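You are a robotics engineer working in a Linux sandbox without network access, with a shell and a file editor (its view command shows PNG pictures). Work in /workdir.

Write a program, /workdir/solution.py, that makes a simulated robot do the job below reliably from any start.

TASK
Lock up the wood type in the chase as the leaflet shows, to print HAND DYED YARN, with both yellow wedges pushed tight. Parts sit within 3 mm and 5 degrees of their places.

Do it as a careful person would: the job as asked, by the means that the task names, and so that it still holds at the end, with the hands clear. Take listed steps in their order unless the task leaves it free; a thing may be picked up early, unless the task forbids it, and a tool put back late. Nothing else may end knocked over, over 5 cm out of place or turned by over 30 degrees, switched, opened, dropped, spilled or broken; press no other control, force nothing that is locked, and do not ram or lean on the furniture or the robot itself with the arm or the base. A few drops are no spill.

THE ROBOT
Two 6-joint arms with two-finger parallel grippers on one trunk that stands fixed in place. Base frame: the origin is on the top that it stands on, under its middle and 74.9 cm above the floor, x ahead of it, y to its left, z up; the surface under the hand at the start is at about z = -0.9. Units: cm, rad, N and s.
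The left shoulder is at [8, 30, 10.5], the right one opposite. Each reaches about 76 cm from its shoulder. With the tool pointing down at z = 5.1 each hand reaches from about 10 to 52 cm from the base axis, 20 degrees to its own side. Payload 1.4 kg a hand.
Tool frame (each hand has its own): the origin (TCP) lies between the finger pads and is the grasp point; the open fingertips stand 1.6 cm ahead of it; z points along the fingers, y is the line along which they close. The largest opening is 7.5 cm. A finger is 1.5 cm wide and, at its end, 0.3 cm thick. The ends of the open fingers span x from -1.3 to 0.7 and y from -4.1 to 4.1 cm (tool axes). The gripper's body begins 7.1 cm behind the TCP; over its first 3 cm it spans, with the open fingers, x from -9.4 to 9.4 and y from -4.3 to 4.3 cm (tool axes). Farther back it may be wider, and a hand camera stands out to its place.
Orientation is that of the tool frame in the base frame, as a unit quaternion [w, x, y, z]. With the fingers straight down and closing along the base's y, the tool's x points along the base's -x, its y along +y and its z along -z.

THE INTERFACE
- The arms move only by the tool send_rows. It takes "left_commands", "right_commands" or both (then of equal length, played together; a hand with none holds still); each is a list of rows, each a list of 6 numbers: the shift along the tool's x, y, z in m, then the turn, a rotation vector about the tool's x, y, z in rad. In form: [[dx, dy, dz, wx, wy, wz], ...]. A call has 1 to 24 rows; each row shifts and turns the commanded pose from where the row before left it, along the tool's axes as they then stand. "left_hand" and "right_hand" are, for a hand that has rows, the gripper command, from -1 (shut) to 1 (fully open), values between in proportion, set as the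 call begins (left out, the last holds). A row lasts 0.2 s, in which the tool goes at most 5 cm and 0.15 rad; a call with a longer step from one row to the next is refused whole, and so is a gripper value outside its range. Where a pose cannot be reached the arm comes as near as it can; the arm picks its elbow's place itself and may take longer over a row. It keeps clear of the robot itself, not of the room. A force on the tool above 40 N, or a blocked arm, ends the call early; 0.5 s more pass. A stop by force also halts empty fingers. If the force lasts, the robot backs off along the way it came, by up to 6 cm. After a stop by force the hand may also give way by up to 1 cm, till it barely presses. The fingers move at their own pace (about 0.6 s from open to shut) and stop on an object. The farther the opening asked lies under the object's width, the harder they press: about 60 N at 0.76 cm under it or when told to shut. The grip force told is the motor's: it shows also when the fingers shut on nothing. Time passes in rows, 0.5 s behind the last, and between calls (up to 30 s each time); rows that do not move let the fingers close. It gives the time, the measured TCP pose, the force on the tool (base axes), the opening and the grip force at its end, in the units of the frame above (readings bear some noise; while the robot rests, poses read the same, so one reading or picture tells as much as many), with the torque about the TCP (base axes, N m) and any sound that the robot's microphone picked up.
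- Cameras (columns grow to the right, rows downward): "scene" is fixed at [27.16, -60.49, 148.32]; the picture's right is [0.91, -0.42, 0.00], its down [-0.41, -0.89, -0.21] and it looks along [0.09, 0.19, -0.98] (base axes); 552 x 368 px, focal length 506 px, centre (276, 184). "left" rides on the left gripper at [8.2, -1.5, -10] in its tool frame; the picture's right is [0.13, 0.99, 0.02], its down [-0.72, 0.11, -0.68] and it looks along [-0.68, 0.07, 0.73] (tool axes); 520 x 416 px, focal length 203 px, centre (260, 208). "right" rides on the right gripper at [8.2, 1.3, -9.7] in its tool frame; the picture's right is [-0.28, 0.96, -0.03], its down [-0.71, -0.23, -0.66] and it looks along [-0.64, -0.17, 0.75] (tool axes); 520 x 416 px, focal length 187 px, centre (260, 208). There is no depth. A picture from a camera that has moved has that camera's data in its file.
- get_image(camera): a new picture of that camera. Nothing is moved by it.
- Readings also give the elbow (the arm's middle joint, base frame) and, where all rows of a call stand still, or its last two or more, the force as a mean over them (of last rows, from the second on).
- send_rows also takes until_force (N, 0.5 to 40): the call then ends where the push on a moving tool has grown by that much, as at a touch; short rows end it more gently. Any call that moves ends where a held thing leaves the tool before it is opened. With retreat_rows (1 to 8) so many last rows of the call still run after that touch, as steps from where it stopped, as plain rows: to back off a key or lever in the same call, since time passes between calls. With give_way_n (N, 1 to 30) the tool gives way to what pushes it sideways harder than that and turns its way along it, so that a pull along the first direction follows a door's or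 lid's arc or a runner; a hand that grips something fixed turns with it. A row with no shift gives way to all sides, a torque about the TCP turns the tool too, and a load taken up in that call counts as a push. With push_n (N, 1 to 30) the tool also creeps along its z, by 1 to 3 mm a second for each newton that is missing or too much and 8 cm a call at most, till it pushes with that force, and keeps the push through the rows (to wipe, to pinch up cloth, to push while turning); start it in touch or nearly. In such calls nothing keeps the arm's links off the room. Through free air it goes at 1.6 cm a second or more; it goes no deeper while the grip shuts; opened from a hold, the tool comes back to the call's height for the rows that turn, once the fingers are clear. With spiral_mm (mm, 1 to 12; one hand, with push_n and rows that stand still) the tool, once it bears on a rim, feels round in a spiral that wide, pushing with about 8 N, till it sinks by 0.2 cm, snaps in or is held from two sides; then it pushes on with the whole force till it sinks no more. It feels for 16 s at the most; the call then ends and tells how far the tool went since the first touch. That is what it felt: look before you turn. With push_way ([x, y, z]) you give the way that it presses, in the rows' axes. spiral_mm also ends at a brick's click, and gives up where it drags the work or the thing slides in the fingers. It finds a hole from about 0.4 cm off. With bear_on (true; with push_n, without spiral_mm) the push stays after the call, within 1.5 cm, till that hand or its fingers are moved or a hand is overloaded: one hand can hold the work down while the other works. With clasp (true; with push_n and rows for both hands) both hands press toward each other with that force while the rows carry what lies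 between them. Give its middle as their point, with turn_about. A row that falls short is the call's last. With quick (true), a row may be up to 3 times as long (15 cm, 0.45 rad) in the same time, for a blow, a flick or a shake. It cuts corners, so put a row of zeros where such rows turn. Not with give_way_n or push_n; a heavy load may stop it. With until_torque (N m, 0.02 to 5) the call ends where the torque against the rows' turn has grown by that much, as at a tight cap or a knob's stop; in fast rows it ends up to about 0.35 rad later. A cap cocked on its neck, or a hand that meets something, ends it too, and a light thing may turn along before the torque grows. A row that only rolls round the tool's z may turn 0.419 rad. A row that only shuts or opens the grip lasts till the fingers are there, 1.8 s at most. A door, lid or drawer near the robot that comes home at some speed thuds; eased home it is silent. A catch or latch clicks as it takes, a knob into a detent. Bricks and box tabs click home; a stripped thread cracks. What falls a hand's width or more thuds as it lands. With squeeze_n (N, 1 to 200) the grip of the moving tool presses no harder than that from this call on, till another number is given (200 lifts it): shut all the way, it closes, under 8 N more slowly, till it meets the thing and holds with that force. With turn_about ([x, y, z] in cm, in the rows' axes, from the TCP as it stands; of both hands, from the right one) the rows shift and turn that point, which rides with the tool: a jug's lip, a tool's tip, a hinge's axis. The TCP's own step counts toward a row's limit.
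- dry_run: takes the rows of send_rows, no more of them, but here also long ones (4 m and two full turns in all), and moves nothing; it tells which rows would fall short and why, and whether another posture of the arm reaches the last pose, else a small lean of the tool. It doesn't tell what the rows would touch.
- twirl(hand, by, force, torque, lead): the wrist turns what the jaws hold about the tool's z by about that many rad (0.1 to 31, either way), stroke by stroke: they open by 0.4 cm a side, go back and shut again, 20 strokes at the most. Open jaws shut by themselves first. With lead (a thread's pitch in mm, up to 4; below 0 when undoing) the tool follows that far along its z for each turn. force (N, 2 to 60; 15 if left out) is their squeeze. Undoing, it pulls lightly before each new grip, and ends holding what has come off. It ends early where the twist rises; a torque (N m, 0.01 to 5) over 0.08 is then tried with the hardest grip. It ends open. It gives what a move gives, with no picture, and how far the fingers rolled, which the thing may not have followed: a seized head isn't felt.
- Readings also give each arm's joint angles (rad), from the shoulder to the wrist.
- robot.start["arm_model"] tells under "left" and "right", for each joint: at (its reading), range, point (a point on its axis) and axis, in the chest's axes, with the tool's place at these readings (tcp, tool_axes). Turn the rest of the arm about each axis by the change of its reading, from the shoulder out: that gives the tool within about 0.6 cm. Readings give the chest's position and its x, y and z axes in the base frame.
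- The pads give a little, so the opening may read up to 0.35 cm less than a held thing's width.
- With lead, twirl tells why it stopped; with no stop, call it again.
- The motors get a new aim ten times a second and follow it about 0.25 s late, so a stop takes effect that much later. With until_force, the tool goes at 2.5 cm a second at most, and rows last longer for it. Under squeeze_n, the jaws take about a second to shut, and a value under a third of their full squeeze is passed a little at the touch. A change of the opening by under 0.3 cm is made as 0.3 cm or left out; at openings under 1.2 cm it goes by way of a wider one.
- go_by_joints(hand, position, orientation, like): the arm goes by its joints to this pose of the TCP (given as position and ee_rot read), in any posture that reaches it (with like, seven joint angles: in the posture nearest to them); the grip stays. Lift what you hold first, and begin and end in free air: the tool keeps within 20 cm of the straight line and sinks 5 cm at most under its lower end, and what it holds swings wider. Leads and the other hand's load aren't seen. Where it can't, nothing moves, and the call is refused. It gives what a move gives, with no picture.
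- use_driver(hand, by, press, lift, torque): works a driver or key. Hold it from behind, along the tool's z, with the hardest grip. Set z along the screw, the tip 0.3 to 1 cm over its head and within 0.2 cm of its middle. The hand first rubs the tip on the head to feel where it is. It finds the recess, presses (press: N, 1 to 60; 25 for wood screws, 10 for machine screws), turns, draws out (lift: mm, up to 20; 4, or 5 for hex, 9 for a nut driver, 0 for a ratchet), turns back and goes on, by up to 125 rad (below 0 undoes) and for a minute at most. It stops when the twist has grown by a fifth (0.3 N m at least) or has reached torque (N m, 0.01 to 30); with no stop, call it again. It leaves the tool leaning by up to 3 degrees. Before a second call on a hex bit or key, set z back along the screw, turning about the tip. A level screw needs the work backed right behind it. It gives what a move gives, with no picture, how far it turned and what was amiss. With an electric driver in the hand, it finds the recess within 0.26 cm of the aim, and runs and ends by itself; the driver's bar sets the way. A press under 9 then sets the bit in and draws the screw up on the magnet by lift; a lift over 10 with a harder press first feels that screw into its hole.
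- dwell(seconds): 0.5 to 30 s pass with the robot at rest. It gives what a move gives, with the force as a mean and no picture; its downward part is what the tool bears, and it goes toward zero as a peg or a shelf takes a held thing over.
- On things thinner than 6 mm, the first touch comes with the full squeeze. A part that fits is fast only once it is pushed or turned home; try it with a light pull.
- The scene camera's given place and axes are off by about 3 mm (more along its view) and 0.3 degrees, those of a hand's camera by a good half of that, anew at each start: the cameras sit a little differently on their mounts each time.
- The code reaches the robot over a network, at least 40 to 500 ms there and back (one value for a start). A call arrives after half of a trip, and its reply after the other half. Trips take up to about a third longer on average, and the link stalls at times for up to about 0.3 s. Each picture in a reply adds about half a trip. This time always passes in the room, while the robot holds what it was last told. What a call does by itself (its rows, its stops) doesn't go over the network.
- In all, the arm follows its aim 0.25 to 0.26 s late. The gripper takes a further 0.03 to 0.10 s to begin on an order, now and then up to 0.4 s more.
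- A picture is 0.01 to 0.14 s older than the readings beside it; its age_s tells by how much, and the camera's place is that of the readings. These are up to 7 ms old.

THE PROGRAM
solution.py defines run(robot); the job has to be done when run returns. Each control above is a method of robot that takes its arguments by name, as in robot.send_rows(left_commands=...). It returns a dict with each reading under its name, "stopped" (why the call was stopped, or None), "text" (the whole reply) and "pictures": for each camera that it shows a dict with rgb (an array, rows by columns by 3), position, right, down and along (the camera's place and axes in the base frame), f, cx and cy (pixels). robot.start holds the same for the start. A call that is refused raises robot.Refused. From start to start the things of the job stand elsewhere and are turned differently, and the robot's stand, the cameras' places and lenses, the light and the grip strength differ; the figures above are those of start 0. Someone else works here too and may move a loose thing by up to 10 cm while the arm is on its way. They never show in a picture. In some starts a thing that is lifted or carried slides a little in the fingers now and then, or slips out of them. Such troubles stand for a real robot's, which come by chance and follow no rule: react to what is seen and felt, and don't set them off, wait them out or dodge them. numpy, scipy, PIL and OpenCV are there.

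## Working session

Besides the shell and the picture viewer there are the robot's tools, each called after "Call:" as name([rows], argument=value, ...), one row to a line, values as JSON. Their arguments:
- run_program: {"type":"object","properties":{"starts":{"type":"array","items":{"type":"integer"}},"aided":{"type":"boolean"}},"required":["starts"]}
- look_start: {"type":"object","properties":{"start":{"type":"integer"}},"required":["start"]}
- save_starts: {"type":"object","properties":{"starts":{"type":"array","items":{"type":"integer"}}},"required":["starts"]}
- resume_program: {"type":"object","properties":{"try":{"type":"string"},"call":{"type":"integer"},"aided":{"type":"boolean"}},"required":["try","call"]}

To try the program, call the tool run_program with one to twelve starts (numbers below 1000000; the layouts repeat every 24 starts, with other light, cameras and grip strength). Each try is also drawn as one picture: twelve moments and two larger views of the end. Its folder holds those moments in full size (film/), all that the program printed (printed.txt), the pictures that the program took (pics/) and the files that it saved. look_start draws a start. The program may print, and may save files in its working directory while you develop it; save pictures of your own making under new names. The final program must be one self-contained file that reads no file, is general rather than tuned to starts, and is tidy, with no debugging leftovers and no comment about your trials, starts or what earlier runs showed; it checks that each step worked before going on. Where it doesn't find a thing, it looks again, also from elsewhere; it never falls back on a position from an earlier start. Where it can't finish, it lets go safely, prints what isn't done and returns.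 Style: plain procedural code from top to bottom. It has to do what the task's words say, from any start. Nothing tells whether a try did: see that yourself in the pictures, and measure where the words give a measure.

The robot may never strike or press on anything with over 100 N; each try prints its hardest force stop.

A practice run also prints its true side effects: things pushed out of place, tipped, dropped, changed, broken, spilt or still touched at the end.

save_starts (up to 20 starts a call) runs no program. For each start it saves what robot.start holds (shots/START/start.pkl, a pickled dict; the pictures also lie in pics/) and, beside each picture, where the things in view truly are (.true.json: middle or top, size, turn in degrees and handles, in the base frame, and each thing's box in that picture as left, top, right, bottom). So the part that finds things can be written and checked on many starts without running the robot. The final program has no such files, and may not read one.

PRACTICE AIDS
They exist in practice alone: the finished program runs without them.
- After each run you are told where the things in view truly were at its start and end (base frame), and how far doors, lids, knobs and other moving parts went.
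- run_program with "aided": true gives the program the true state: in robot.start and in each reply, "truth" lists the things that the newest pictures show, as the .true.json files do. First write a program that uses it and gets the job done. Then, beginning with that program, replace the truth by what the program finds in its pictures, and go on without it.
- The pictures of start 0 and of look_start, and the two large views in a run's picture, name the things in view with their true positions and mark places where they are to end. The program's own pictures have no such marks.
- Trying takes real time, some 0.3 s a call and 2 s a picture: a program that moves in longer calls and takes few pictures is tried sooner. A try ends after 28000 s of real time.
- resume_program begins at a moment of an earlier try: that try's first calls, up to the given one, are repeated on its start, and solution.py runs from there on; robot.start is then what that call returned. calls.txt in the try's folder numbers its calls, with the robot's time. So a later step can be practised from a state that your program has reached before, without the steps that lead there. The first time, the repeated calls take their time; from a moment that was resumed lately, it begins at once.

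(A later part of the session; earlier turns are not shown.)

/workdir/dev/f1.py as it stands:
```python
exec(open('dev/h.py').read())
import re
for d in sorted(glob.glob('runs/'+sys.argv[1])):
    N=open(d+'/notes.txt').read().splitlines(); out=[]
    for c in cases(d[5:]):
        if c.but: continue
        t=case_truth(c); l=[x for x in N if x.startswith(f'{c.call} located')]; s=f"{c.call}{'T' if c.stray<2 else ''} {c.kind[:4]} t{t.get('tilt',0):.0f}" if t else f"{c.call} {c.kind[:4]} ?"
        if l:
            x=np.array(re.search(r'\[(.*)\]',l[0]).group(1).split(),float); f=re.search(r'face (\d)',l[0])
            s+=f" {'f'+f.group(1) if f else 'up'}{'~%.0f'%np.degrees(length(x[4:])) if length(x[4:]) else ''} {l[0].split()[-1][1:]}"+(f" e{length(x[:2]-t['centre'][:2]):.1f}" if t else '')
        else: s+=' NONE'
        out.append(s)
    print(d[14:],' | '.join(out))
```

```bash
cd /workdir && cat src/p9_forme.py
```

```text
# ---------------------------------------------------------------- pushing parts home

SNUG, TIGHT = 4, 16  # the forces on the wedges


def off_place(step, thing):
    """How far a part is from a step's place, along the chase's axes: x, y and yaw."""
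    off = spot_of(inverse(in_chase([*step.spot[:2], 0])) @ thing_frame(thing))
    return np.r_[off[:2], wrap(off[2] - step.spot[2], thing.shape.period)]


def plan_push(thing, way, distance, run_up):
    """To push a part one way: the arm, the frame of its shut fingers as they touch, and how far they can go."""
    frame = thing_frame(thing)
    corners = footprint(thing.kind, spot_of(frame))
    side = (outward(corners) @ way).argmin()
    inward, ends = -outward(corners)[side], corners[[side, (side + 1) % 4]]
    half = length(ends[1] - ends[0]) / 2
    face = shift(*ends.mean(0), frame[2, 3]) @ spin(2, np.arctan2(inward[1], inward[0]))
    yaw, lean, tilt, aside, height = lattice(np.arange(8) * np.pi / 4, [-0.3, -0.15, 0, 0.15, 0.3, 0.45, 0.6],
                                             spread(0.5, 0.17), spread(2, 1) * max(0.25, 0.22 * half),
                                             [0.55, 0.95, 1.35] if "taper" in thing.kind else [0.55]).T
    tools = spin(1, -lean) @ spin(0, tilt) @ spin(2, yaw) @ DOWN @ shift(0, 0, -1.5)
    points = apply(tools, SHUT_BALLS[:, :3])
    lift = height * job.x[SIZE] - (points[..., 2] - SHUT_BALLS[:, 3]).min(1)
    heights, fronts = points[..., 2] + lift[:, None], points[..., 0] + SHUT_BALLS[:, 3]
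    lead, tip_lead = (np.where(heights < top, fronts, -9).max(1) for top in (thing.shape.top * job.x[SIZE], height[:, None] + 0.65))
    tools = face @ shift(-lead, aside, lift) @ tools
    awkward = (3 * np.maximum(lead - tip_lead, 0) + 5 * (height - 0.55) ** 2 + 2 * lean ** 2 + 3 * tilt ** 2 + 1.2 * abs(np.sin(2 * yaw))
               + 2 * (aside / max(half, 1)) ** 2 + tried_before(tools))
    plans = []
    for arm in job.arms:
        costs = awkward + strain(arm, None, shift(*(-run_up * way)) @ tools, 0) + 2 * (not arm.at_work)
        fair = np.argsort(costs)[:150]
        for far in [distance, *np.arange(1.5, distance - 1.5, 1.5)]:
            total = costs[fair] + 0.5 * strain(arm, thing, shift(*(far * way)) @ tools[fair], 0) + 2 * (distance - far) ** 0.5
            plans.append((total.min(), arm, tools[fair[total.argmin()]], far))
    cost, *plan = min(plans, key=lambda plan: plan[0])
    note("push plan", plan[0].name, cost, plan[2])
    if not np.isfinite(cost):
        raise Trouble(f"the fingers find no room beside the {thing.kind}")
    return plan


def get_behind(thing, way, distance):
    """Brings shut fingers down behind a part. Returns the plan for the push, brought up to date."""
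    run_up = 0.3 if "taper" in thing.kind else 0.55
    arm, tool, far = plan_push(thing, way, distance, run_up)
    beside = inverse(thing_frame(thing)) @ tool
    travel(arm, reachable(arm, shift(*(-run_up * way), 2.8) @ tool), 0)
    look(arm)
    tool = thing_frame(thing) @ beside
    descend(arm, shift(*(-run_up * way), 2.2) @ tool, 0.15)
    glide(arm, shift(*(-run_up * way)) @ tool, within=0.25)
    return arm, tool, far


def back_off(arm, way):
    tool = shift(*(-0.4 * way)) @ tool_frame(arm)
    glide(arm, shift(0, 0, [0, HOVER]) @ tool, within=np.inf)


def push_home(step, axis):
    """Pushes a part to the left wall (axis 0) or to the head (axis 1), and a little the other way too."""
    homeward = (thing_frame(job.chase)[:2, :2] * [-1, 1]).T
    way, distance = homeward[axis], max((off_place(step, step.thing)[:2] * [1, -1])[axis], 0)
    arm, tool, _ = get_behind(step.thing, way, distance)
    left = glide(arm, [tool, shift(*((distance + 0.7) * way + 0.35 * homeward[1 - axis])) @ tool], 0.35)
    note("pushed", axis, distance, left)
    back_off(arm, way)
    closed = off_place(step, step.thing) * [1 - axis, axis, 0.8]
    job.x[step.thing.slot[:3]] -= thing_frame(job.chase)[:3, :3] @ closed
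    loosen(step.thing, 0.2 + 0.2 * distance, 0.2 / length(step.thing.shape.outline).max())
    check_on(arm, step.thing)


def press(arm, line, way, force):
    """Presses the fingertips with a force (x, y, z), keeping them on the line that runs one way through a tool
    frame. Returns how far along it they are."""
    off = (apply(tool_frame(arm), TIP) - apply(line, TIP))[0]
    astray = off - (off @ way) * way
    q = reachable(arm, shift(*(off - astray)) @ line)
    lead = leverage(arm, q, force - 0.25 * length(force) * np.tanh(astray / 0.5))
    aim = q + arm.bias + lead + FRICTION_LAG * np.tanh(lead * STIFFNESS / length(force) / 10) / 2
    send(arm, [*np.linspace(arm.aim, aim, 4)[1:], aim])
    return (apply(tool_frame(arm), TIP) - apply(line, TIP))[0] @ way


def relax(arm):
    send(arm, np.linspace(arm.aim, arm.q, 5)[1:])


def drive_wedge(step):
    """Pushes a wedge along its wall until it goes no farther under the step's force, bearing down on it so that
    it does not climb. Where the hand lacks room for the whole way, it pushes part of the way."""
    place, wedge = in_chase(step.spot), step.thing
    way = place[:3, 0]
    distance = max((place - thing_frame(wedge))[:3, 3] @ way, 0)
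    arm, tool, far = get_behind(wedge, way[:2], distance)
    if far < distance:
        glide(arm, [tool, shift(*(far * way)) @ tool], 0.4)
        back_off(arm, way[:2])
        job.x[wedge.slot[:2]] += (far - 0.4) * way[:2]
        loosen(wedge, 0.4, 0.05)
        check_on(arm, wedge)
        return
    home = shift(*((place - thing_frame(wedge)) @ [-2.15, 0, 0, 1])[:2]) @ tool
    glide(arm, [tool, shift(*(0.4 * way)) @ home], 0.4)
    for force in [*np.arange(3, step.force, 2.5), step.force]:
        along = press(arm, home, way, force * (way - [0, 0, 0.4]))
        note("press", force, along, apply(inverse(place) @ tool_frame(arm), TIP)[0], place[:3, :3].T @ LOG[-1]["r"][arm.name + "_wrist_force"])
        if along > 0.9:
            break
    relax(arm)
    glide(arm, shift(*((along - 0.9) * way)) @ home, 0.4)
    rise(arm, HOVER)
    job.x[wedge.slot[:3]] = spot_of(shift(*(min(along, 0) * way)) @ place)
    reset_doubt(wedge, [0.3, 0.3, 0.04, 0.12, 0.01, 0.04])
    may_have_slid(way * (0.1 + max(along, 0)) * step.force / TIGHT)
    step.pushes[0] += 1
    step.firm = force == TIGHT
    check_on(arm, wedge, 1 + (step.force == TIGHT))


def may_have_slid(move):
    """Allows for the whole forme having been pushed along or turned."""
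    for share, turn in ((1, 0), (0, length(move) / 20)):
        change = np.zeros(len(job.x))
        for thing in forme():
            x, y = job.x[thing.slot[:2]] - job.x[job.chase.slot[:2]]
            change[thing.slot[:3]] = share * move + turn * np.array([-y, x, 1])
        job.cov += np.outer(change, change)


def end_lifts(wedge):
    """How far a wedge's two ends stand above the chase's floor."""
    return apply(inverse(in_chase([0, 0, 0])) @ thing_frame(wedge), lattice([-2.15, 2.15], [0], [0]))[:, 2]


def get_on_top(thing, along):
    """Brings shut fingers down to just above a part's top. Returns the arm and the frame in which they touch it."""
    top = apply(shape_frame(thing), np.array([[along, 0, thing.shape.top]]) + [*thing.shape.outline.mean(0), 0])[0]
    yaw, tilt = lattice(spread(3, 0.25), spread(0.6, 0.1)).T
    tools = shift(*top) @ spin(2, yaw) @ DOWN @ spin(1, tilt) @ shift(0, 0, -1.6)
    costs = np.array([strain(arm, thing, tools, 0) + 3 * abs(tilt) + (not arm.at_work) for arm in job.arms])
    if np.isinf(costs.min()):
        raise Trouble(f"the top of the {thing.kind} cannot be reached")
    arm, tool = job.arms[costs.min(1).argmin()], tools[costs.min(0).argmin()]
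    travel(arm, reachable(arm, shift(0, 0, 2.5) @ tool), 0)
    descend(arm, shift(0, 0, 0.5) @ tool, 0.15)
    return arm, tool


def tamp(wedge):
    """Presses down a wedge that has climbed."""
    (arm, tool), down = get_on_top(wedge, 2 * end_lifts(wedge).argmax() - 1), np.array([0, 0, -1.0])
    for force in (3, 8, 14, 20):
        press(arm, tool, down, force * down)
    relax(arm)
    rise(arm, HOVER)
    lay(wedge, job.x[wedge.slot[:3]])


def nudge(thing):
    """Draws a part that is hemmed in, by its top, to where it has more room."""
    rim = apply(shape_frame(thing), skin(thing.shape)) * [1, 1, 0] + [0, 0, job.x[LEVEL] + 1.3]
    moves = np.vstack([1.8 * COMPASS, 3 * COMPASS]) @ thing_frame(job.chase)[:3, :3].T
    room = room_around(rim + np.linspace(moves / 3, moves, 3)[:, :, None], 0, [thing])
    move = moves[(room.mean((0, 2)) + room[-1].mean(1) + job.chance.normal(0, 0.01, len(moves))).argmax()]
    note("nudge", thing.kind, move)
    arm, tool = get_on_top(thing, 0)
    glide(arm, tool, 0.3, force=(0, 0, -4))
    glide(arm, shift(*move) @ tool, 0.4, force=(0, 0, -4))
    rise(arm, HOVER)
    job.x[thing.slot[:2]] += 0.7 * move[:2]
    lose(thing, 1.5)


# ---------------------------------------------------------------- the job

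def check_on(arm, thing, count=1, stray=2):
    """Looks at a part so many times, and from elsewhere if need be. One that does not show counts as lost."""
    before, views = job.looks, [look(arm)]
    while len(views) < (count if thing.seen > before else 4) and views[-1]:
        views.append(look_closely(job.x[thing.slot[:3]], views))
    if thing.seen <= before:
        lose(thing, stray)
        raise Trouble(f"the {thing.kind} is gone")


def find_chase_again():
    """Looks for a chase that may have been moved, with what lies in it."""
    spot, before = job.x[job.chase.slot[:3]], job.looks
    views = list(islice(sweep(spot[:2], 20), 4))
    if job.chase.seen <= before:
        move = at_spot(find_chase([soften(view) for view in views + [scene_view()]], spot, 12)) @ inverse(at_spot(spot))
        note("chase moved", spot_of(move @ at_spot(spot)) - spot)
        for thing in forme():
            job.x[thing.slot[:3]] = spot_of(move @ thing_frame(thing))
            loosen(thing, 0.5, 0.05)
        go_over(views)
    job.chase.misses = 0


def search_for(kind, middle, radius, count):
    """Looks for one more part of a kind, in so many views round a middle. True if it is found."""
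    family, lack = next(kinds for kinds in FAMILIES if kind in kinds), lacking(kind)
    views = list(islice(sweep(middle, radius), count))
    for find in take_stock(views, [family], job.chase)[:3] if views else []:
        if lacking(kind) >= lack:
            for _ in range(2):
                views += filter(None, [look_closely(find.spot, views)])
            take_stock(views[-3:], [family], job.chase)
    go_over(views[-5:])
    return lacking(kind) < lack


def leaflet_steps():
    """The parts in the leaflet's order, with their spots in the chase, whose head is at +y."""
    steps = []
    (left, foot), (right, head) = -INSIDE / 2, INSIDE / 2
    y = head
    for line in LINES:
        if line != LINES[0]:
            steps.append(("strip", [left + 6.705, y - STRIP_WIDTH / 2, 0]))
            y -= STRIP_WIDTH
        x = left
        for letter in line:
            steps.append((letter, [x + LETTER_WIDTH[letter] / 2, y - LETTER_LENGTH / 2, 0]))
            x += LETTER_WIDTH[letter]
        y -= LETTER_LENGTH
    steps += [("dark taper", [x + 1.553, head - 7.475, -np.pi / 2]), ("red taper", [left + 6.68, y - 1.475, 0]),
              ("wedge", [right - 0.86, head - 7.475, np.pi / 2 - HALF_TAPER]),
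              ("wedge", [left + 6.68, foot + 0.86, np.pi + HALF_TAPER])]
    return [Record(kind=kind, spot=np.array(spot), thing=None, done=False, force=SNUG, fetches=0, drags=0, landings=0,
                   stuck=0, inspections=0, pushes=[0, 0], firm=False) for kind, spot in steps]


def loose_parts(step):
    return [thing for thing in job.things if upright_kind(thing) == step.kind
            and not any(thing is other.thing for other in job.steps if other is not step)]


def fetch(step):
    """Takes up the handiest part for a step, or first draws it to where it can be taken."""
    for _ in range(2):
        for thing in job.things:
            if not loose_parts(step) and step.kind in LETTERS and thing.kind in LETTERS and lacking(thing.kind) < 0 and not thing.seated:
                read_again(thing)
        if not loose_parts(step):
            search_for(step.kind, job.middle, 55, 24)
    if not loose_parts(step):
        raise GiveUp(f"no {step.kind} is to be seen")
    if any(near_place(step, thing) for thing in loose_parts(step)):
        return
    parts = sorted(loose_parts(step), key=lambda thing: -thing.trust)
    parts = parts[:max(len(parts) + min(lacking(step.kind), 0), 1) + step.stuck // 4]
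    set_fixtures(max(0.5 - 0.25 * step.stuck, -0.25))
    plans = [(*(plan_pick(step, thing) if thing.kind == step.kind else plan_turn(thing)), thing) for thing in parts]
    cost, arm, hold, easiest, thing = min(plans, key=lambda plan: plan[0])
    if np.isinf(cost) or easiest > 3.5 + step.drags and remoteness(thing_frame(thing)[None, :3, 3]) > 2:
        drag_cost, *plan = min(((*plan_drag(thing), thing) for thing in parts if not job.x[thing.slot[3]]),
                               key=lambda plan: plan[0], default=[np.inf])
        if drag_cost < min(6 + 1.5 * step.stuck, 20):
            note("drag", step.kind, job.x[thing.slot[:3]], easiest, drag_cost, plan[2])
            step.drags += 1
            drag(*plan)
            return
    if np.isinf(cost):
        step.stuck += 1
        if job.x[thing.slot[3]] or thing.kind != step.kind:
            return nudge(thing)
        raise Trouble(f"the {step.kind} cannot be reached")
    note("fetch", step.kind, job.x[thing.slot[:3]], arm.name, cost, "at", hold[:3, 3], "z", hold[:3, 2], "y", hold[:3, 1])
    step.thing, step.fetches, step.landings, step.pushes = thing, step.fetches + 1, 0, [0, 0]
    take_up(arm, thing, hold)


def near_place(step, thing):
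    """Whether a part lies in the chase so that pushing will bring it to a step's place."""
    off = off_place(step, thing)
    return thing.kind == step.kind and thing.seated and abs(off[2]) < 0.4 and length(off[:2]) < (7.5 if step.kind == "wedge" else 2.6)


def advance(step):
    """Does the next thing that a step needs. True when it needs nothing more."""
    if step.thing and step.thing.holder:
        arm = step.thing.holder
        if step.thing.kind != step.kind:
            turn_up(step.thing)
            return False
        deliver(step, step.thing)
        check_on(arm, step.thing)
        return False
    step.thing = next((thing for thing in loose_parts(step) if near_place(step, thing)), None)
    if step.thing is None:
        note("off", step.kind, "loose")
        fetch(step)
        return False
    off = off_place(step, step.thing)
    note("off", step.kind, off * [1, 1, 57.3], end_lifts(step.thing) if step.kind == "wedge" else "")
    if step.kind == "wedge":
        short = -off[:2] @ spin(2, step.spot[2])[:2, 0]
        if step.pushes[1] < 2 and end_lifts(step.thing).max() > 0.25:
            step.pushes = [0, step.pushes[1] + 1]
            tamp(step.thing)
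        elif step.pushes[0] < (3 if short > (0.25 if step.force == TIGHT else 3) else 1):
            drive_wedge(step)
        else:
            return True
        return False
    if (off[:2] * [1, -1]).min() < -0.33 and step.inspections < 2:
        step.inspections += 1
        inspect(step.thing)
        return False
    gaps = off[:2] * [1, -1] + abs(off[2]) - np.interp(step.pushes, [0, 1, 3, 4], [0.15, 0.22, 0.35, 0.9])
    if gaps.max() > 0:
        step.pushes[gaps.argmax()] += 1
        push_home(step, gaps.argmax())
    return gaps.max() <= 0


def regroup():
    """After a trouble, gets the hands clear and checks on whatever is in doubt."""
    for arm in job.arms:
        if arm.held and arm.gap < 0.4:
            thing = arm.held
            let_go(thing)
            lose(thing, 4)
        recover(arm)
        if tool_frame(arm)[2, 3] < job.x[LEVEL] + HOVER + 1:
            rise(arm, job.x[LEVEL] + HOVER + 2.5 - tool_frame(arm)[2, 3])
    if job.chase.misses > 2:
        find_chase_again()
    for thing in job.things:
        if thing.empty_grips > 1:
            job.phantoms.append(footprint(thing.kind, job.x[thing.slot[:3]]))
            forget(thing)
        elif thing.misses > 2 and thing is not job.chase and not any(arm.held for arm in job.arms):
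            check_on(max(job.arms, key=lambda arm: arm.at_work), thing, stray=0)


def carry_out(step):
    trouble = None
    for _ in range(60):
        try:
            if trouble:
                regroup()
            trouble = None
            find_lost()
            step.done = advance(step)
            if step.done:
                return
        except Trouble as new_trouble:
            trouble = new_trouble
            note("TROUBLE", trouble)
    raise GiveUp(trouble or f"the {step.kind} will not go into its place")


def still_done(step):
    return step.done and any(thing is step.thing for thing in job.things) and near_place(step, step.thing)


def lock_up():
    """Puts the parts in, with the wedges snug, and then pushes the wedges tight."""
    for _ in range(2 * len(job.steps)):
        to_do = [step for step in job.steps if not still_done(step)]
        if to_do:
            carry_out(to_do[0])
        elif job.steps[-1].force < TIGHT:
            for step in job.steps[-2:]:
                step.force, step.done, step.pushes = TIGHT, False, [0, 0]
    for step in job.steps:
        note("end", step.kind, off_place(step, step.thing) * [1, 1, 57.3], end_lifts(step.thing) if step.kind == "wedge" else "")


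def put_aside(arm):
    """Sets down on the table what a hand still holds."""
    for _ in range(4):
        try:
            regroup()
            if arm.held:
                frames, costs = free_frames(arm.held)
                frame = frames[(costs + strain(arm, arm.held, frames @ hold_of(arm.held), arm.gap + 1.5)).argmin()]
                set_down(arm.held, lambda hold: shift(0, 0, [0.5, -0.15]) @ frame, False)
            return
        except Trouble:
            continue


def run(robot):
    begin(robot)
    try:
        survey()
        lock_up()
    except (GiveUp, Trouble) as reason:
        print("Giving up:", reason)
    for arm in job.arms:
        if arm.held:
            put_aside(arm)
    park_both()
    for number, step in enumerate(job.steps, 1):
        if not still_done(step) or step.kind != "wedge" and (off_place(step, step.thing)[:2] * [1, -1]).max() > 0.3:
            print(f"Not done: part {number} ({step.kind}) is not in its place.")
        elif step.kind == "wedge" and not step.firm:
            print(f"Not done: part {number} (wedge) is not tight.")
```

```bash
cd /workdir && cat src/p8_carry.py
```

```text
# ---------------------------------------------------------------- planning how to carry a part

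HOVER = 4.5


def in_chase(spot):
    """The frame on the chase's floor for a spot given in the chase, at nominal size."""
    size = job.x[SIZE]
    return thing_frame(job.chase) @ shift(0, 0, FLOOR * size) @ at_spot(np.multiply(spot, [size, size, 1]))


def forme():
    """The chase and what lies in it."""
    return [job.chase] + [thing for thing in job.things if thing.seated]


def grip_widths(thing, holds):
    """How wide a part is between the fingers. A hold is the tool's frame in the part's."""
    outline = thing.shape.outline * job.x[SIZE]
    across = np.interp(holds[..., 0, 3] - 0.3, outline[:2, 0], (outline[:1:-1] - outline[:2])[:, 1])
    return np.where(abs(holds[..., 0, 1]) > 0.7, np.ptp(outline[:, 0]), across)


def ways_to_hold(thing):
    """The holds for a part and how awkward each is."""
    outline = thing.shape.outline * job.x[SIZE]
    stick = thing.kind in FAMILIES[1]
    yaw, along, tilt, lean = lattice(np.arange(0, 6, np.pi if stick else np.pi / 2),
                                     spread(4, 1) * 0.22 * outline.max() if stick else [-0.6, -0.2, 0, 0.6],
                                     np.arange(-4, 7) * 0.12, [0, 0.1, -0.1, 0.22, -0.22, 0.36, -0.36, 0.5, -0.5]).T
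    spine = (outline[:2] + outline[:1:-1]) / 2
    axis = at_spot([*spine.mean(0), np.arctan2(*(spine[1] - spine[0])[::-1])])
    holds = axis @ spin(2, yaw) @ shift(along) @ spin(0, lean) @ DOWN @ spin(1, -tilt) @ shift(0, 0, -0.9)
    tips = 0.85 if thing.kind == "wedge" else 0.9 * job.x[SIZE] if "taper" in thing.kind else 0.6
    holds[:, 2, 3] += (tips + 0.65 * np.cos(tilt) * np.cos(lean) + 0.45 * abs(np.sin(tilt))
                       + abs(np.sin(lean)) * (grip_widths(thing, holds) / 2 + 0.4))
    costs = 3 * tilt ** 2 + 8 * abs(lean) + (0.06 if stick else 0.8) * along ** 2
    deep = holds[:, 2, 3] + 1.5 * holds[:, 2, 2] + abs(np.sin(lean)) * grip_widths(thing, holds) / 2 < thing.shape.top * job.x[SIZE] - 0.2
    return holds[deep], costs[deep]


def strain(arm, thing, tools, gaps):
    """How awkward it is to bring the open fingers down round a part to each tool frame; infinite if impossible."""
    q = joints_for(arm, tools)
    costs = np.full(len(q), np.inf)
    gaps = np.round(np.broadcast_to(gaps, len(q)) * 5) / 5
    for gap in np.unique(gaps[slack(q) > 0.03]):
        chosen = (slack(q) > 0.03) & (gaps == gap)
        above = reachable(arm, shift(0, 0, HOVER) @ tools[chosen])
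        room = np.minimum(clearance(arm, q[chosen], gap, [thing]), clearance(arm, np.nan_to_num(above), gap, [thing]))
        costs[chosen] = np.interp(np.where(slack(above) > 0, room, -1), [-0.05, 0.1, 0.3, 0.55], [12, 6, 1.5, 0], np.inf)
    return costs + np.interp(slack(q), [0.03, 0.1, 0.25], [2, 0.5, 0])


def tried_before(tools):
    """An extra cost for tool frames like those at which something has gone wrong."""
    return sum(2 * np.exp(-abs((tools - failed) * [1, 1, 1, 0.3]).sum((1, 2)) / 2) for failed in job.failed)


def landing(step, thing, holds):
    """For each hold, the frames by which the part goes down near its place, with room for the fingers."""
    none = np.zeros(len(holds))
    if thing.kind == "wedge":
        wall = np.sign(wrap(step.spot[2], np.pi / 2))
        back = spin(2, none - wall * HALF_TAPER) @ shift(-6.2, -0.5 * wall) @ spin(2, wall * HALF_TAPER)
        moves = [shift(0, 0, 0.4) @ back, shift(0, 0, -0.15) @ back]
    elif "taper" in thing.kind:
        away = 1 if thing.kind == "dark taper" else -1
        corner = shift(*thing.shape.outline[0 if away > 0 else 3] * job.x[SIZE])
        swung = corner @ spin(2, away * 1.05 / (holds[:, 0, 3] - corner[0, 3])) @ inverse(corner)
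        moves = [shift(x, away * y, z) @ swung for x, y, z in
                 ((0.9, 0.6, 1.65), (0.9, -0.1, 1.65), (0.9, 0.05, 0.25), (-0.1, 0.1, 0.15), (0, 0.1, -0.15))]
    else:
        crosswise = abs(holds[:, 0, 1]) > 0.7
        moves = [shift(np.where(crosswise, 1.3, free), -np.where(crosswise, free, 1.3), z)
                 for free, z in ((0.55, 0.4), (-0.25, 0.15), (-0.15, -0.15))]
    return in_chase(step.spot) @ np.stack(moves, 1)


def ways_round(thing, holds):
    """The holds, and for a part that is the same both ways round, those with the part turned."""
    return spin(2, np.arange(0, 6, thing.shape.period))[:, None] @ holds


def placing_strain(arm, step, thing, holds):
    frames = landing(step, thing, holds)
    rest = frames[:, 2 if "taper" in thing.kind else 0]
    rest[:, 2, 3] = in_chase(step.spot)[2, 3]
    costs = strain(arm, thing, rest @ holds, grip_widths(thing, holds) + release_room(thing))
    suited = abs(holds[:, 2, 1]) < 0.17
    if thing.kind == "wedge":
        suited &= abs(holds[:, 0, 1]) > 0.7
    if thing.kind in FAMILIES[1]:
        suited &= abs(holds[:, 0, 3] - 0.8 * ("taper" in thing.kind)) < (2.6 if "taper" in thing.kind else 3.6)
    return np.where(suited, costs, np.inf)


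def release_room(thing):
    return 0.5 if "taper" in thing.kind else 0.8


def free_frames(thing):
    """Frames on the bare table, among the other things, at which a part can be put down, and their costs."""
    size = job.x[SIZE]
    corners = cv2.convexHull(np.float32(job.ground))
    spots = job.chance.uniform([*np.min(job.ground, 0), -np.pi], [*np.max(job.ground, 0), np.pi], (5000, 3))
    spots = spots[[cv2.pointPolygonTest(corners, spot[:2], True) > length(thing.shape.outline).max() - 2 for spot in spots]]
    frames = shift(0, 0, job.x[LEVEL]) @ at_spot(spots)
    rim = np.c_[thing.shape.edges[::3, :2] * size, np.full(len(thing.shape.edges[::3]), 1.6)]
    frames = frames[room_around(apply(frames, rim), 0, [thing]).min(1) > 1.55]
    aside = abs(spot_of(inverse(shape_frame(job.chase)) @ frames)[:, :2]) - OUTSIDE / 2
    frames = frames[aside.max(1) > 0][:350]
    detour = cdist(frames[:, :2, 3], [thing_frame(thing)[:2, 3], thing_frame(job.chase)[:2, 3]]).sum(1)
    return frames, 0.03 * detour + 3 * sum(length(frames[:, :2, 3] - failed[:2, 3]) < 6 for failed in job.failed)


def best_of_each_way(holds, costs):
    """The cheapest hold for each way that the hand can face."""
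    facing = np.round(np.arctan2(holds[:, 1, 1], holds[:, 0, 1]) / (np.pi / 2)) % 4
    best = [np.where(facing == way, costs, np.inf).argmin() for way in np.unique(facing[np.isfinite(costs)])]
    return [(holds[i], costs[i]) for i in best]


def onward_costs(step, thing, frames):
    """What it would cost to get a part into its place from each of the frames."""
    holds, awkward = ways_to_hold(thing)
    holds, awkward = holds[awkward < 1.2], awkward[awkward < 1.2]
    onward = 12 + 0.3 * length(frames[:, :2, 3] - job.x[job.chase.slot[:2]])
    for arm in job.arms:
        for hold, cost in best_of_each_way(holds, awkward + placing_strain(arm, step, thing, holds)):
            for turned in ways_round(thing, hold)[:, 0]:
                onward = np.minimum(onward, cost + strain(arm, thing, frames @ turned, grip_widths(thing, hold) + 1.5))
    return onward


def plan_pick(step, thing):
    """The cost, arm and hold for taking a part to its place, or first to where it is easier to take, and how
    awkward its easiest grip is."""
    holds, awkward = ways_to_hold(thing)
    picks, plans = [], []
    for arm in job.arms:
        costs = awkward + strain(arm, thing, thing_frame(thing) @ holds, grip_widths(thing, holds) + 1.5)
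        costs += 2 * tried_before(thing_frame(thing) @ holds)
        picks += [(arm, hold, cost) for hold, cost in best_of_each_way(holds, costs) if cost < 9]
        fair = np.flatnonzero(costs < 9)
        for turned in ways_round(thing, holds[fair]) if len(fair) else []:
            total = costs[fair] + 0.7 * awkward[fair] + placing_strain(arm, step, thing, turned) + 0.3 * (not arm.at_work)
            plans.append((total.min(), arm, holds[fair[total.argmin()]]))
    if all(cost > 4.5 for cost, _, _ in plans):
        frames, costs = free_frames(thing)
        costs = costs + onward_costs(step, thing, frames)
        for arm, hold, cost in picks:
            total = cost + 2 + costs + strain(arm, thing, frames @ hold, grip_widths(thing, hold) + 1.5)
            plans.append((total.min(initial=np.inf), arm, hold))
    easiest = min((cost for _, _, cost in picks), default=np.inf)
    return *min(plans, key=lambda plan: plan[0], default=(np.inf, None, None)), easiest


# ---------------------------------------------------------------- taking up and setting down

def hold_of(thing):
    return inverse(thing_frame(thing)) @ tool_frame(thing.holder)


def rise(arm, height):
    glide(arm, shift(0, 0, height) @ tool_frame(arm), 1.0, within=np.inf)


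def descend(arm, tool, within=None, short=0.45):
    """Goes down to a tool frame; something is amiss if the tool stops more than short above it."""
    left = glide(arm, tool, 0.7 if within else 0.4, within)
    note("descend", left)
    if left[2] < -short:
        job.failed.append(tool)
        raise Trouble("something is in the way down")


def take_up(arm, thing, hold):
    width, planned = grip_widths(thing, hold), thing_frame(thing) @ hold
    gaps = np.minimum(width + np.array([3, 2.2, 1.5]), 7.4)
    costs = strain(arm, thing, np.array([planned] * 3), gaps + [0.8, 0.6, 0]) + [0, 0.2, 0.6]
    travel(arm, reachable(arm, shift(0, 0, HOVER) @ planned), gaps[costs.argmin()])
    for height in (2.2, 0):
        view = look(arm)
        if height and thing.seen < job.looks - 1:
            job.failed.append(planned)
            thing.misses = 9
            raise Trouble(f"the {thing.kind} is not where it was")
        if height and thing.kind in LETTERS and not thing.certain and contradicts(read_letter(thing, [view]), thing):
            read_again(thing)
            raise Trouble(f"the {thing.kind} looks like another letter")
        tool = thing_frame(thing) @ hold
        if length((tool - planned)[:3, 3]) > 1.2 or length((tool - planned)[:3, 1]) > 0.2:
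            raise Trouble(f"the {thing.kind} has moved")
        descend(arm, shift(0, 0, height) @ tool, 0.2)
    send(arm, [arm.aim] * 5, 0, squeeze_n=35)
    note("grip", thing.kind, float(width), arm.gap)
    if not -0.55 < arm.gap - width < 0.35 + 2 * abs(hold[2, 1]):
        job.failed.append(planned)
        thing.empty_grips += arm.gap < 0.4
        set_gap(arm, max(arm.gap, width) + 1)
        loosen(thing, 0.7, 0.2)
        raise Trouble(f"the fingers have missed the {thing.kind}")
    reached = inverse(thing_frame(thing)) @ tool_frame(arm)
    closing = unit(hold[:3, 1] * [1, 1, 0])
    settled = hold @ spin(1, np.arcsin(hold[:3, 0] @ reached[:3, 2]))
    settled[:3, 3] = reached[:3, 3] - closing * (closing @ (reached - hold)[:3, 3])
    arm.held, thing.holder, thing.grip = thing, arm, inverse(settled)
    job.x[thing.slot] = 0
    reset_doubt(thing, np.zeros(6))
    rise(arm, HOVER)


def lay(thing, spot):
    """Counts a part as lying at a spot, on the table or seated on the chase's floor."""
    thing.seated = (abs(spot_of(inverse(shape_frame(job.chase)) @ at_spot(spot))[:2]) < INSIDE / 2).all()
    job.x[thing.slot] = [*spot, FLOOR * job.x[SIZE] * thing.seated, 0, 0]
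    thing.shape = DARK_IN_CHASE if thing.seated and thing.kind == "dark taper" else SHAPES[thing.kind]


def let_go(thing):
    lay(thing, spot_of(thing_frame(thing)))
    reset_doubt(thing, [0.3, 0.3, 0.3 / length(thing.shape.outline).max(), 0, 0, 0])
    thing.holder.held = thing.holder = None


def set_down(thing, way_down, in_place):
    """Sets a held part down, by its place or on the table. way_down gives the part's frames for a hold."""
    arm = thing.holder

    def tools(height=None):
        frames = way_down(hold_of(thing))
        if height is not None:
            frames[:, 2, 3] = frames[-1, 2, 3] + height
        return frames @ hold_of(thing)

    travel(arm, reachable(arm, tools(HOVER)[0]))
    clarity = 0
    for _ in range(2):
        clarity = max(clarity, check_hold(look(arm), thing))
        descend(arm, tools(2.9)[0], 0.15)
    if in_place and clarity < 0.29 and thing.poor_holds < 2:
        thing.poor_holds += 1
        raise Trouble(f"the {thing.kind} sits badly in the fingers")
    if in_place and max(other.seen for other in forme()) < job.looks - 2:
        job.chase.misses = 9
        raise Trouble("the chase does not show")
    first, *rest = tools()
    descend(arm, first, 0.2 if in_place else None, 0.45 if in_place else 1.6)
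    for tool in rest:
        descend(arm, tool, None, 0.75 if in_place else 2.2)
    send(arm, [arm.q] * 2)
    turned = thing_frame(thing)[2, 2] < 0.8
    set_gap(arm, max(arm.gap, grip_widths(thing, hold_of(thing))) + (release_room(thing) if in_place else 0.6 if turned else 1.5))
    let_go(thing)
    if turned:
        glide(arm, shift(*(-2.5 * tool_frame(arm)[:2, 2]), 0.4) @ tool_frame(arm), 0.5)
    rise(arm, HOVER)


def deliver(step, thing):
    """Sets a held part down by its place if this hold allows it, or else where a better hold can be had."""
    arm = thing.holder
    holds = ways_round(thing, hold_of(thing))[:, 0]
    direct = placing_strain(arm, step, thing, holds) + (np.inf if step.landings > 1 else 0)
    note("deliver", direct)
    if direct.min() > 4:
        frames, costs = free_frames(thing)
        costs = costs + onward_costs(step, thing, frames) + strain(arm, thing, frames @ holds[0], arm.gap + 1.5)
        if costs.min(initial=np.inf) + 2 * step.fetches - 2 < direct.min():
            note("relay", spot_of(frames[costs.argmin()]), costs.min())
            set_down(thing, lambda hold: shift(0, 0, [0.5, -0.15]) @ frames[costs.argmin()], False)
            return
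    if np.isinf(direct.min()):
        raise Trouble(f"there is nowhere to put the {thing.kind} down")
    step.landings += 1
    turn = spin(2, np.pi * direct.argmin())
    set_down(thing, lambda hold: landing(step, thing, turn @ hold[None])[0] @ turn, True)


SHUT_CORNERS = np.vstack([lattice([-0.45, 0.7], [-0.28, 0.28], [1.55]), lattice([-3.1, 0.7], [-0.9, 0.9], [-1.7])])


def easy_ground():
    """The points on the table at which an arm can work at ease."""
    reach, bearing = lattice(np.arange(23, 60, 1.5), spread(2.3, 0.035)).T
    points = []
    for arm in job.arms:
        tools = (shift(*arm.base[:2, 3], job.x[LEVEL] + 3) @ spin(2, bearing) @ shift(reach)
                 @ spin(1, np.interp(reach, [42, 60], [0, -0.7])) @ DOWN)
        q = np.nan_to_num(joints_for(arm, tools))
        room = np.min([distance_to(planes, tools[:, :3, 3]) for planes in job.fixtures], 0)
        points.append(tools[(room > 8) & (slack(q) > 0) & (clearance(arm, q, 5, job.things) > 0.6), :2, 3])
    return KDTree(np.vstack(points))


def remoteness(points):
    """How far points on the table are from the easy ground."""
    return np.maximum(job.easy.query(points[:, :2])[0] - 1, 0)


def hook_costs(arm, thing, choices):
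    """For each choice of how to hook the shut fingers over a part's top edge: the cost, tool frame and move."""
    around, beyond, slant, far, yaw, lean, roll = choices.T
    frame, top, rows = thing_frame(thing), thing.shape.top * job.x[SIZE], np.arange(len(choices))
    outline, side, share = footprint(thing.kind, spot_of(frame)), around.astype(int), around % 1
    edges, inward = (np.roll(outline, -1, 0) - outline)[side], np.arctan2(*-outward(outline)[side].T[::-1])
    hooks = shift(*(outline[side] + edges * share[:, None]).T, frame[2, 3] + top) @ spin(2, inward)
    out, ways, walls = (frame - arm.base)[:2, 3], spin(2, inward + slant)[:, :3, 0], prism(outline, 0, 1)[:4]
    tools = spin(2, np.arctan2(out[1], out[0]) + yaw - inward) @ spin(1, -lean) @ spin(2, roll) @ DOWN
    corners = apply(tools, SHUT_CORNERS)
    inside = corners[..., :1] - corners[rows, corners[..., 2].argmin(1), None, :1] - beyond[:, None, None]
    tip, other = lattice(range(4), range(8)).astype(int).T
    rises = (corners[:, other] - corners[:, tip]) / np.maximum(inside[:, other] - inside[:, tip], 1e-3)
    crossings = corners[:, tip] - rises * inside[:, tip]
    lowest = rows, np.where((inside[:, tip] < 0) & (inside[:, other] > 0), crossings, 99)[..., 2].argmin(1)
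    tools, slope, moves = hooks @ shift(*-crossings[lowest].T) @ tools, rises[lowest][:, 2], ways * far[:, None]
    stance = (-(hooks[:, :, 3] @ walls.T - 0.01) / np.maximum(ways @ walls[:, :3].T, 1e-6)).min(1) / top
    gain = remoteness(frame[None, :3, 3]) - remoteness(frame[:3, 3] + moves)
    costs = (np.interp(stance, [0.6, 1, 1.3], [6, 1, 0], np.inf) + np.interp(beyond, [0.3, 0.9], [2, 0])
             + np.interp(length(edges) * (0.5 - abs(share - 0.5)), [0.3, 0.6, 1.2], [4, 1, 0], np.inf)
             + np.interp(slope * np.cos(slant), [0.1, 0.25, 0.4], [5, 1, 0], np.inf) + tried_before(tools)
             + np.interp(slope, [0.55, 1], [0, 4], None, np.inf) + np.interp(gain, [-6, 0, 2, 6], [20, 6, 2.5, 0]))
    q = joints_for(arm, tools)
    upper_arm = apply(links(arm, np.nan_to_num(q))[0], LINK_BALLS[0][:, :3])
    costs += 10 * np.maximum(LINK_BALLS[0][:, 3] - distance_to(job.fixtures[0], upper_arm), 0).max(1)
    return np.where(slack(q) > 0.03, costs, np.inf), tools, moves


def plan_drag(thing):
    """For a part that is hard to grip where it lies: the cost, the arm, the frame of its fingers hooked over
    the part, and the move that makes the part easier to take."""
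    low, high = np.array([[0, 0.3, -1.1, 2, -1.1, 0, -2.4], [3.999, 1.2, 1.1, 6, 1.1, 1.3, 2.4]])
    rim = apply(thing_frame(thing), load_balls(thing)[:, :3]) + [0, 0, 0.8]
    plans = []
    for arm in job.arms:
        choices = job.chance.uniform(low, high, (30000, 7))
        for stray in (0.12, 0.06, 0.03, 0):
            costs, tools, moves = hook_costs(arm, thing, choices)
            fair = np.argsort(costs)[:1500]
            costs, tools, moves = costs[fair], tools[fair], moves[fair]
            room = room_around(rim + np.linspace(moves / 4, moves, 4)[:, :, None], 0.4, [thing]).min(2)
            costs += (np.interp(room.min(0), [-1, 0, 0.8], [12, 1.5, 0]) + np.interp(room[-1], [0, 2], [1.5, 0])
                      + strain(arm, thing, tools, 0) + strain(arm, thing, shift(*moves.T) @ tools, 0))
            plans.append((costs.min(), arm, tools[costs.argmin()], moves[costs.argmin()]))
            best = choices[fair[np.argsort(costs)[:40]]]
            choices = np.clip(job.chance.normal(np.tile(best, (100, 1)), stray * (high - low)), low, high)
        note("drag plan", arm.name, costs.min(), best[0]) if np.isfinite(costs.min()) else 0
    return min(plans, key=lambda plan: plan[0])


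def drag(arm, tool, move, thing):
    """Draws a part over the table by its top edge."""
    hooked = inverse(thing_frame(thing)) @ tool
    job.failed.append(tool)
    travel(arm, reachable(arm, shift(0, 0, 3) @ tool), 0)
    for height in (1.5, 0.5):
        look(arm)
        tool = thing_frame(thing) @ hooked
        descend(arm, shift(0, 0, height) @ tool, 0.2, np.inf)
    left = glide(arm, tool, 0.3, force=(0, 0, -1.5))
    note("hooked", thing.seen == job.looks, left)
    lever = complex(*(apply(tool, TIP)[0, :2] - job.x[thing.slot[:2]]))
    loosen(thing, 1.5, 0.3)
    left = glide(arm, shift(*move) @ tool, 0.5, force=(0, 0, -1.5))
    note("dragged", left)
    pull = 0.85 * complex(*move[:2])
    turn = (lever.conjugate() * pull).imag / (abs(lever) ** 2 + 20)
    pull += lever * (1 - np.exp(1j * turn))
    job.x[thing.slot[:3]] += pull.real, pull.imag, turn
    rise(arm, HOVER)
    check_on(arm, thing)
```

```bash
cd /workdir && for s in 53 56 58; do echo == $s; grep -n -A14 "TOSSED strip" runs/024_start$s/notes.txt | grep -v descend | cut -c1-170 | head -16; done; echo == 55; grep -E "TOSSED|TROUBLE|located|score|turn|drag |nudge|fetch" runs/024_start55/notes.txt | sed -n 8,90p | cut -c1-150
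```

```text
== 53
114:225 TROUBLE TOSSED strip
115-234 score strip 0.61
116-234 located strip fallen on face 1 [ 43.07 -19.85  -1.89   0.51   0.     0.  ] True 0.61
117-234 off strip loose
118-234 fetch strip [ 43.94 -40.28   1.33] right 1.03 at [ 0.   -0.    2.15] z [-0.  0. -1.] y [-0. -1.  0.]
121-241 grip strip 1.23 1.14
122-242 deliver [1.18 1.  ]
123-244 slid -0.01 0.48 0.48
125-246 slid -0.01 0.49 0.49
== 56
85:182 TROUBLE TOSSED strip
86-192 score strip 0.62
87-192 located strip fallen on face 1 [ 37.68 -28.82   1.03   1.95  -0.2   -0.14] False 0.62
88-192 off strip loose
89-192 fetch strip [ 56.83 -62.64   0.23] right 5.92 at [-2.    0.    2.06] z [ 0.66  0.   -0.75] y [0. 1. 0.]
90-194 anchor [-0.    0.01  0.01 -0.   -0.    0.  ]
93-201 grip strip 1.20 1.08
94-202 deliver [1.3 inf]
95-205 slid -0.01 0.38 0.38
97-209 slid -0.08 0.46 0.46
== 58
119:247 TROUBLE TOSSED strip
120-255 score strip 0.51
121-255 located strip fallen on face 1 [ 38.88 -22.62  -2.85   0.57   0.     0.  ] True 0.51
122-255 off strip loose
123-255 fetch strip [ 25.03 -32.08   0.02] right 1.32 at [1.61 0.   2.15] z [ 0.  0. -1.] y [0. 1. 0.]
126-261 grip strip 1.37 1.30
127-262 deliver [0.96  inf]
128-264 slid -0.01 0.45 0.45
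130-271 slid -0.36 0.33 0.30
133-278 TROUBLE something is in the way down
== 55
266 located H fallen on face 2 [ 49.42 -20.2    2.21   0.53   0.     0.  ] True 0.53
266 fetch H [ 49.42 -20.2    2.21] right 2.01 at [0.85 0.   2.23] z [-0.3   0.   -0.96] y [0. 1. 0.]
273 turn 1.84 [ 57.19 -11.54   1.32] 0.32
299 score H 0.68
304 located H fallen on face 0 [ 57.42 -13.21   1.47   0.     0.     0.  ] False 0.68
304 fetch H [ 57.42 -13.21   1.47] right 7.06 at [0.   0.48 2.68] z [-0.   -0.43 -0.9 ] y [ 1. -0.  0.]
311 turn 4.13 [ 48.03 -34.09   0.78] 0.44
333 score H 0.83
333 located H [ 47.17 -35.85   1.1    0.     0.     0.  ] False 0.83
333 fetch H [ 47.17 -35.85   1.1 ] right 0.48 at [ 0.   -0.    2.15] z [-0.  0. -1.] y [-0. -1.  0.]
363 fetch strip [ 57.3  -30.72   1.03] right 1.89 at [-1.72  0.    2.21] z [ 0.24  0.   -0.97] y [0. 1. 0.]
365 TROUBLE the strip is not where it was
374 TROUBLE the strip is gone
386 fetch strip [ 54.23 -25.98   1.11] right 2.19 at [-0.11  0.    2.19] z [ 0.12  0.   -0.99] y [0. 1. 0.]
399 TROUBLE TOSSED strip
408 score strip 0.45
408 located strip fallen on face 1 [ 48.38 -20.8   -1.97   1.41   0.13  -0.  ] False 0.45
408 fetch strip [ 48.38 -20.8   -1.97] right 9.58 at [0.   1.68 2.15] z [ 0.  0. -1.] y [-1.  0.  0.]
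416 turn 6.67 [43.06  0.18  0.53] 0.44
440 score strip 0.44
440 located strip fallen on face 1 [43.22  0.48 -2.24  0.    0.    0.  ] False 0.44
440 drag plan left 2.86 [ 3.2   0.83  0.55  3.65  0.76  0.87 -1.46]
440 drag plan right 2.69 [ 3.1   0.81 -0.25  3.72 -0.38  0.97  1.67]
440 drag plan right 3.25 [ 2.31  0.88  0.77  6.   -0.36  1.   -1.5 ]
440 drag strip [43.22  0.48 -2.24] 10.51 2.69 [-2.95 -2.27  0.  ]
450 fetch strip [41.83 -2.18 -2.31] right 9.90 at [0.   1.68 2.15] z [ 0.  0. -1.] y [-1.  0.  0.]
459 turn 7.52 [ 69.2  -28.2    0.54] 0.44
482 score strip 0.47
482 located strip fallen on face 1 [ 69.43 -28.42  -0.04   0.     0.     0.  ] False 0.47
482 drag plan right 2.39 [ 1.9   1.06 -0.05  5.28 -0.1   0.97 -1.59]
482 drag plan right 3.18 [ 2.3   0.94  0.91  5.87 -0.36  1.   -1.53]
482 drag strip [ 69.43 -28.42  -0.04] inf 2.39 [-5.26  0.47  0.  ]
500 drag plan right 6.86 [1.75 0.94 0.15 2.   0.81 1.08 1.25]
500 drag plan right 3.27 [ 2.11  0.93  0.81  5.93 -0.35  1.02 -1.39]
500 drag strip [ 64.72 -28.18  -0.02] inf 3.27 [-5.39 -2.47  0.  ]
509 drag plan right 6.86 [ 1.66  1.1  -0.4   3.58  0.85  1.07  1.18]
509 drag plan right 2.38 [2.17 0.96 0.99 6.   0.22 0.87 1.39]
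509 drag strip [ 64.72 -28.18  -0.02] inf 2.38 [-5.25 -2.91  0.  ]
519 fetch strip [ 69.46 -42.15  -2.07] right 11.38 at [ 0.21 -0.42  2.53] z [-0.24  0.47 -0.85] y [0.   0.88 0.48]
542 fetch strip [ 48.56 -38.38  -1.95] right 0.69 at [0.11 0.   2.19] z [-0.12  0.   -0.99] y [0. 1. 0.]
549 TROUBLE the fingers have missed the strip
550 fetch strip [ 48.59 -38.37  -1.94] right 1.17 at [-0.11  0.    2.19] z [ 0.12 -0.   -0.99] y [-0. -1.  0.]
559 TROUBLE the fingers have missed the strip
560 fetch strip [ 48.05 -38.64  -1.94] right 3.21 at [1.29 0.   2.21] z [ 0.24  0.   -0.97] y [0. 1. 0.]
568 TROUBLE the fingers have missed the strip
569 fetch strip [ 48.48 -37.9   -1.94] right 3.96 at [-1.29  0.    2.21] z [-0.24  0.   -0.97] y [-0. -1.  0.]
578 TROUBLE the fingers have missed the strip
579 fetch strip [ 47.88 -38.62  -1.92] right 4.94 at [ 3.01 -0.    2.15] z [-0.  0. -1.] y [-0. -1.  0.]
586 TROUBLE the fingers have missed the strip
587 fetch strip [ 47.54 -38.67  -1.9 ] right 5.86 at [3.11 0.   2.19] z [-0.12  0.   -0.99] y [0. 1. 0.]
595 TROUBLE the fingers have missed the strip
596 fetch strip [ 48.13 -38.04  -1.91] right 6.08 at [-3.11  0.    2.19] z [ 0.12  0.   -0.99] y [0. 1. 0.]
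603 TROUBLE the fingers have missed the strip
604 fetch strip [ 48.18 -38.19  -1.91] right 7.42 at [ 1.92 -0.    2.18] z [-0.46  0.   -0.89] y [-0. -1.  0.]
612 TROUBLE the fingers have missed the strip
613 fetch strip [ 47.64 -38.99  -1.9 ] right 8.94 at [-1.92  0.    2.18] z [ 0.46  0.   -0.89] y [0. 1. 0.]
622 TROUBLE the fingers have missed the strip
623 fetch strip [ 47.77 -38.15  -1.9 ] right 8.91 at [-3.22  0.    2.21] z [ 0.24 -0.   -0.97] y [-0. -1.  0.]
632 TROUBLE the fingers have missed the strip
633 fetch strip [ 47.52 -38.17  -1.89] right 10.09 at [6.43 0.   2.18] z [-0.46  0.   -0.89] y [0. 1. 0.]
641 TROUBLE the fingers have missed the strip
642 fetch strip [ 47.77 -38.12  -1.89] right 10.85 at [-0.91  0.    2.06] z [-0.66  0.   -0.75] y [-0. -1.  0.]
650 TROUBLE the fingers have missed the strip
651 fetch strip [ 47.24 -38.66  -1.87] right 10.45 at [ 5.59 -0.    2.18] z [ 0.46 -0.   -0.89] y [-0. -1.  0.]
659 TROUBLE the fingers have missed the strip
660 fetch strip [ 47.06 -37.97  -1.86] right 10.66 at [-1.19 -0.08  2.31] z [-0.35  0.09 -0.93] y [0.  1.  0.1]
674 TROUBLE the strip sits badly in the fingers
680 TROUBLE the strip sits badly in the fingers
693 fetch strip [30.23 -4.34 -0.2 ] right 1.07 at [-0.    0.    2.15] z [ 0.  0. -1.] y [0. 1. 0.]
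702 TROUBLE the fingers have missed the strip
703 fetch strip [30.21 -4.31 -0.2 ] right 1.77 at [-0.11  0.    2.19] z [ 0.12 -0.   -0.99] y [-0. -1.  0.]
713 TROUBLE the fingers have missed the strip
714 fetch strip [30.58 -4.15 -0.19] right 4.25 at [1.29 0.   2.21] z [ 0.24  0.   -0.97] y [0. 1. 0.]
723 TROUBLE the fingers have missed the strip
724 fetch strip [30.15 -3.87 -0.19] right 4.81 at [-1.5   0.    2.15] z [-0.  0. -1.] y [-0. -1.  0.]
734 TROUBLE the fingers have missed the strip
735 fetch strip [30.58 -3.86 -0.18] right 6.11 at [-2.9   0.    2.19] z [-0.12  0.   -0.99] y [0. 1. 0.]
748 TROUBLE the fingers have missed the strip
749 fetch strip [29.98 -3.7  -0.17] right 7.59 at [-3.42  0.    2.18] z [ 0.46  0.   -0.89] y [0. 1. 0.]
751 TROUBLE the strip has moved
751 fetch strip [28.44 -3.31 -0.17] right 7.06 at [-1.82  0.    2.21] z [ 0.35  0.   -0.94] y [0. 1. 0.]
759 TROUBLE the fingers have missed the strip
760 fetch strip [29.04 -3.45 -0.16] right 7.53 at [-1.39  0.    2.19] z [-0.12  0.   -0.99] y [-0. -1.  0.]
```

```bash
cd /workdir && python dev/f1.py '024_*' 2>&1 | cut -c1-200 | head -60
```

```text
53 69 D t0 up .75 e0.3 | 142 A t0 up .80 e0.4 | 234 stri t90 f1 .61 e0.4 | 322 E t90 NONE | 356T E t0 up .79 e0.5 | 931 Y t90 NONE | 967T Y t0 up .73 e0.5
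55 266 H t180 f2 .53 e0.6 | 299T H t90 NONE | 333T H t0 up .83 e0.4 | 408 stri t88 f1~7 .45 e0.6 | 440T stri t90 f1 .44 e0.6 | 482T stri t90 f1 .47 e0.6 | 803T stri t90 up .44 e0.4 | 819T stri t90 up 
56 192 stri t99 f1~14 .62 e0.2 | 350 E t24 up~25 .73 e0.5 | 620 Y t8 NONE | 639 Y t8 NONE | 648 Y t8 NONE | 657 Y t8 NONE | 665 Y t8 NONE | 673 Y t8 NONE
57 70 D t90 NONE | 111T D t0 up .84 e0.5 | 223 H ? f2 .52 | 250T H t90 NONE | 285T H t0 up .91 e0.4 | 408 E t0 up .88 e0.4 | 508 stri t90 f1~1 .49 e0.4 | 535T stri t90 f1 .43 e0.5 | 562T stri t90 f1 .
58 78 D t0 up .89 e0.3 | 125 N t0 up .86 e0.3 | 172 A t45 f1~45 .78 e1.8 | 255 stri t90 f1 .51 e0.2 | 1041 A t0 NONE | 1049 A t0 NONE | 1057 A t34 up~31 .70 e0.9 | 1065 D t0 NONE | 1085 D t0 NONE | 10
59 125 A t0 up .92 e0.6 | 406 N t90 NONE | 444T N t0 up .84 e0.6 | 494 R t90 NONE | 525T R t180 f2 .76 e0.5 | 555T R t90 NONE | 592 R ? f2 .73 | 620T R t90 NONE | 653T R t0 up .92 e0.6 | 748 Y t49 NON
```

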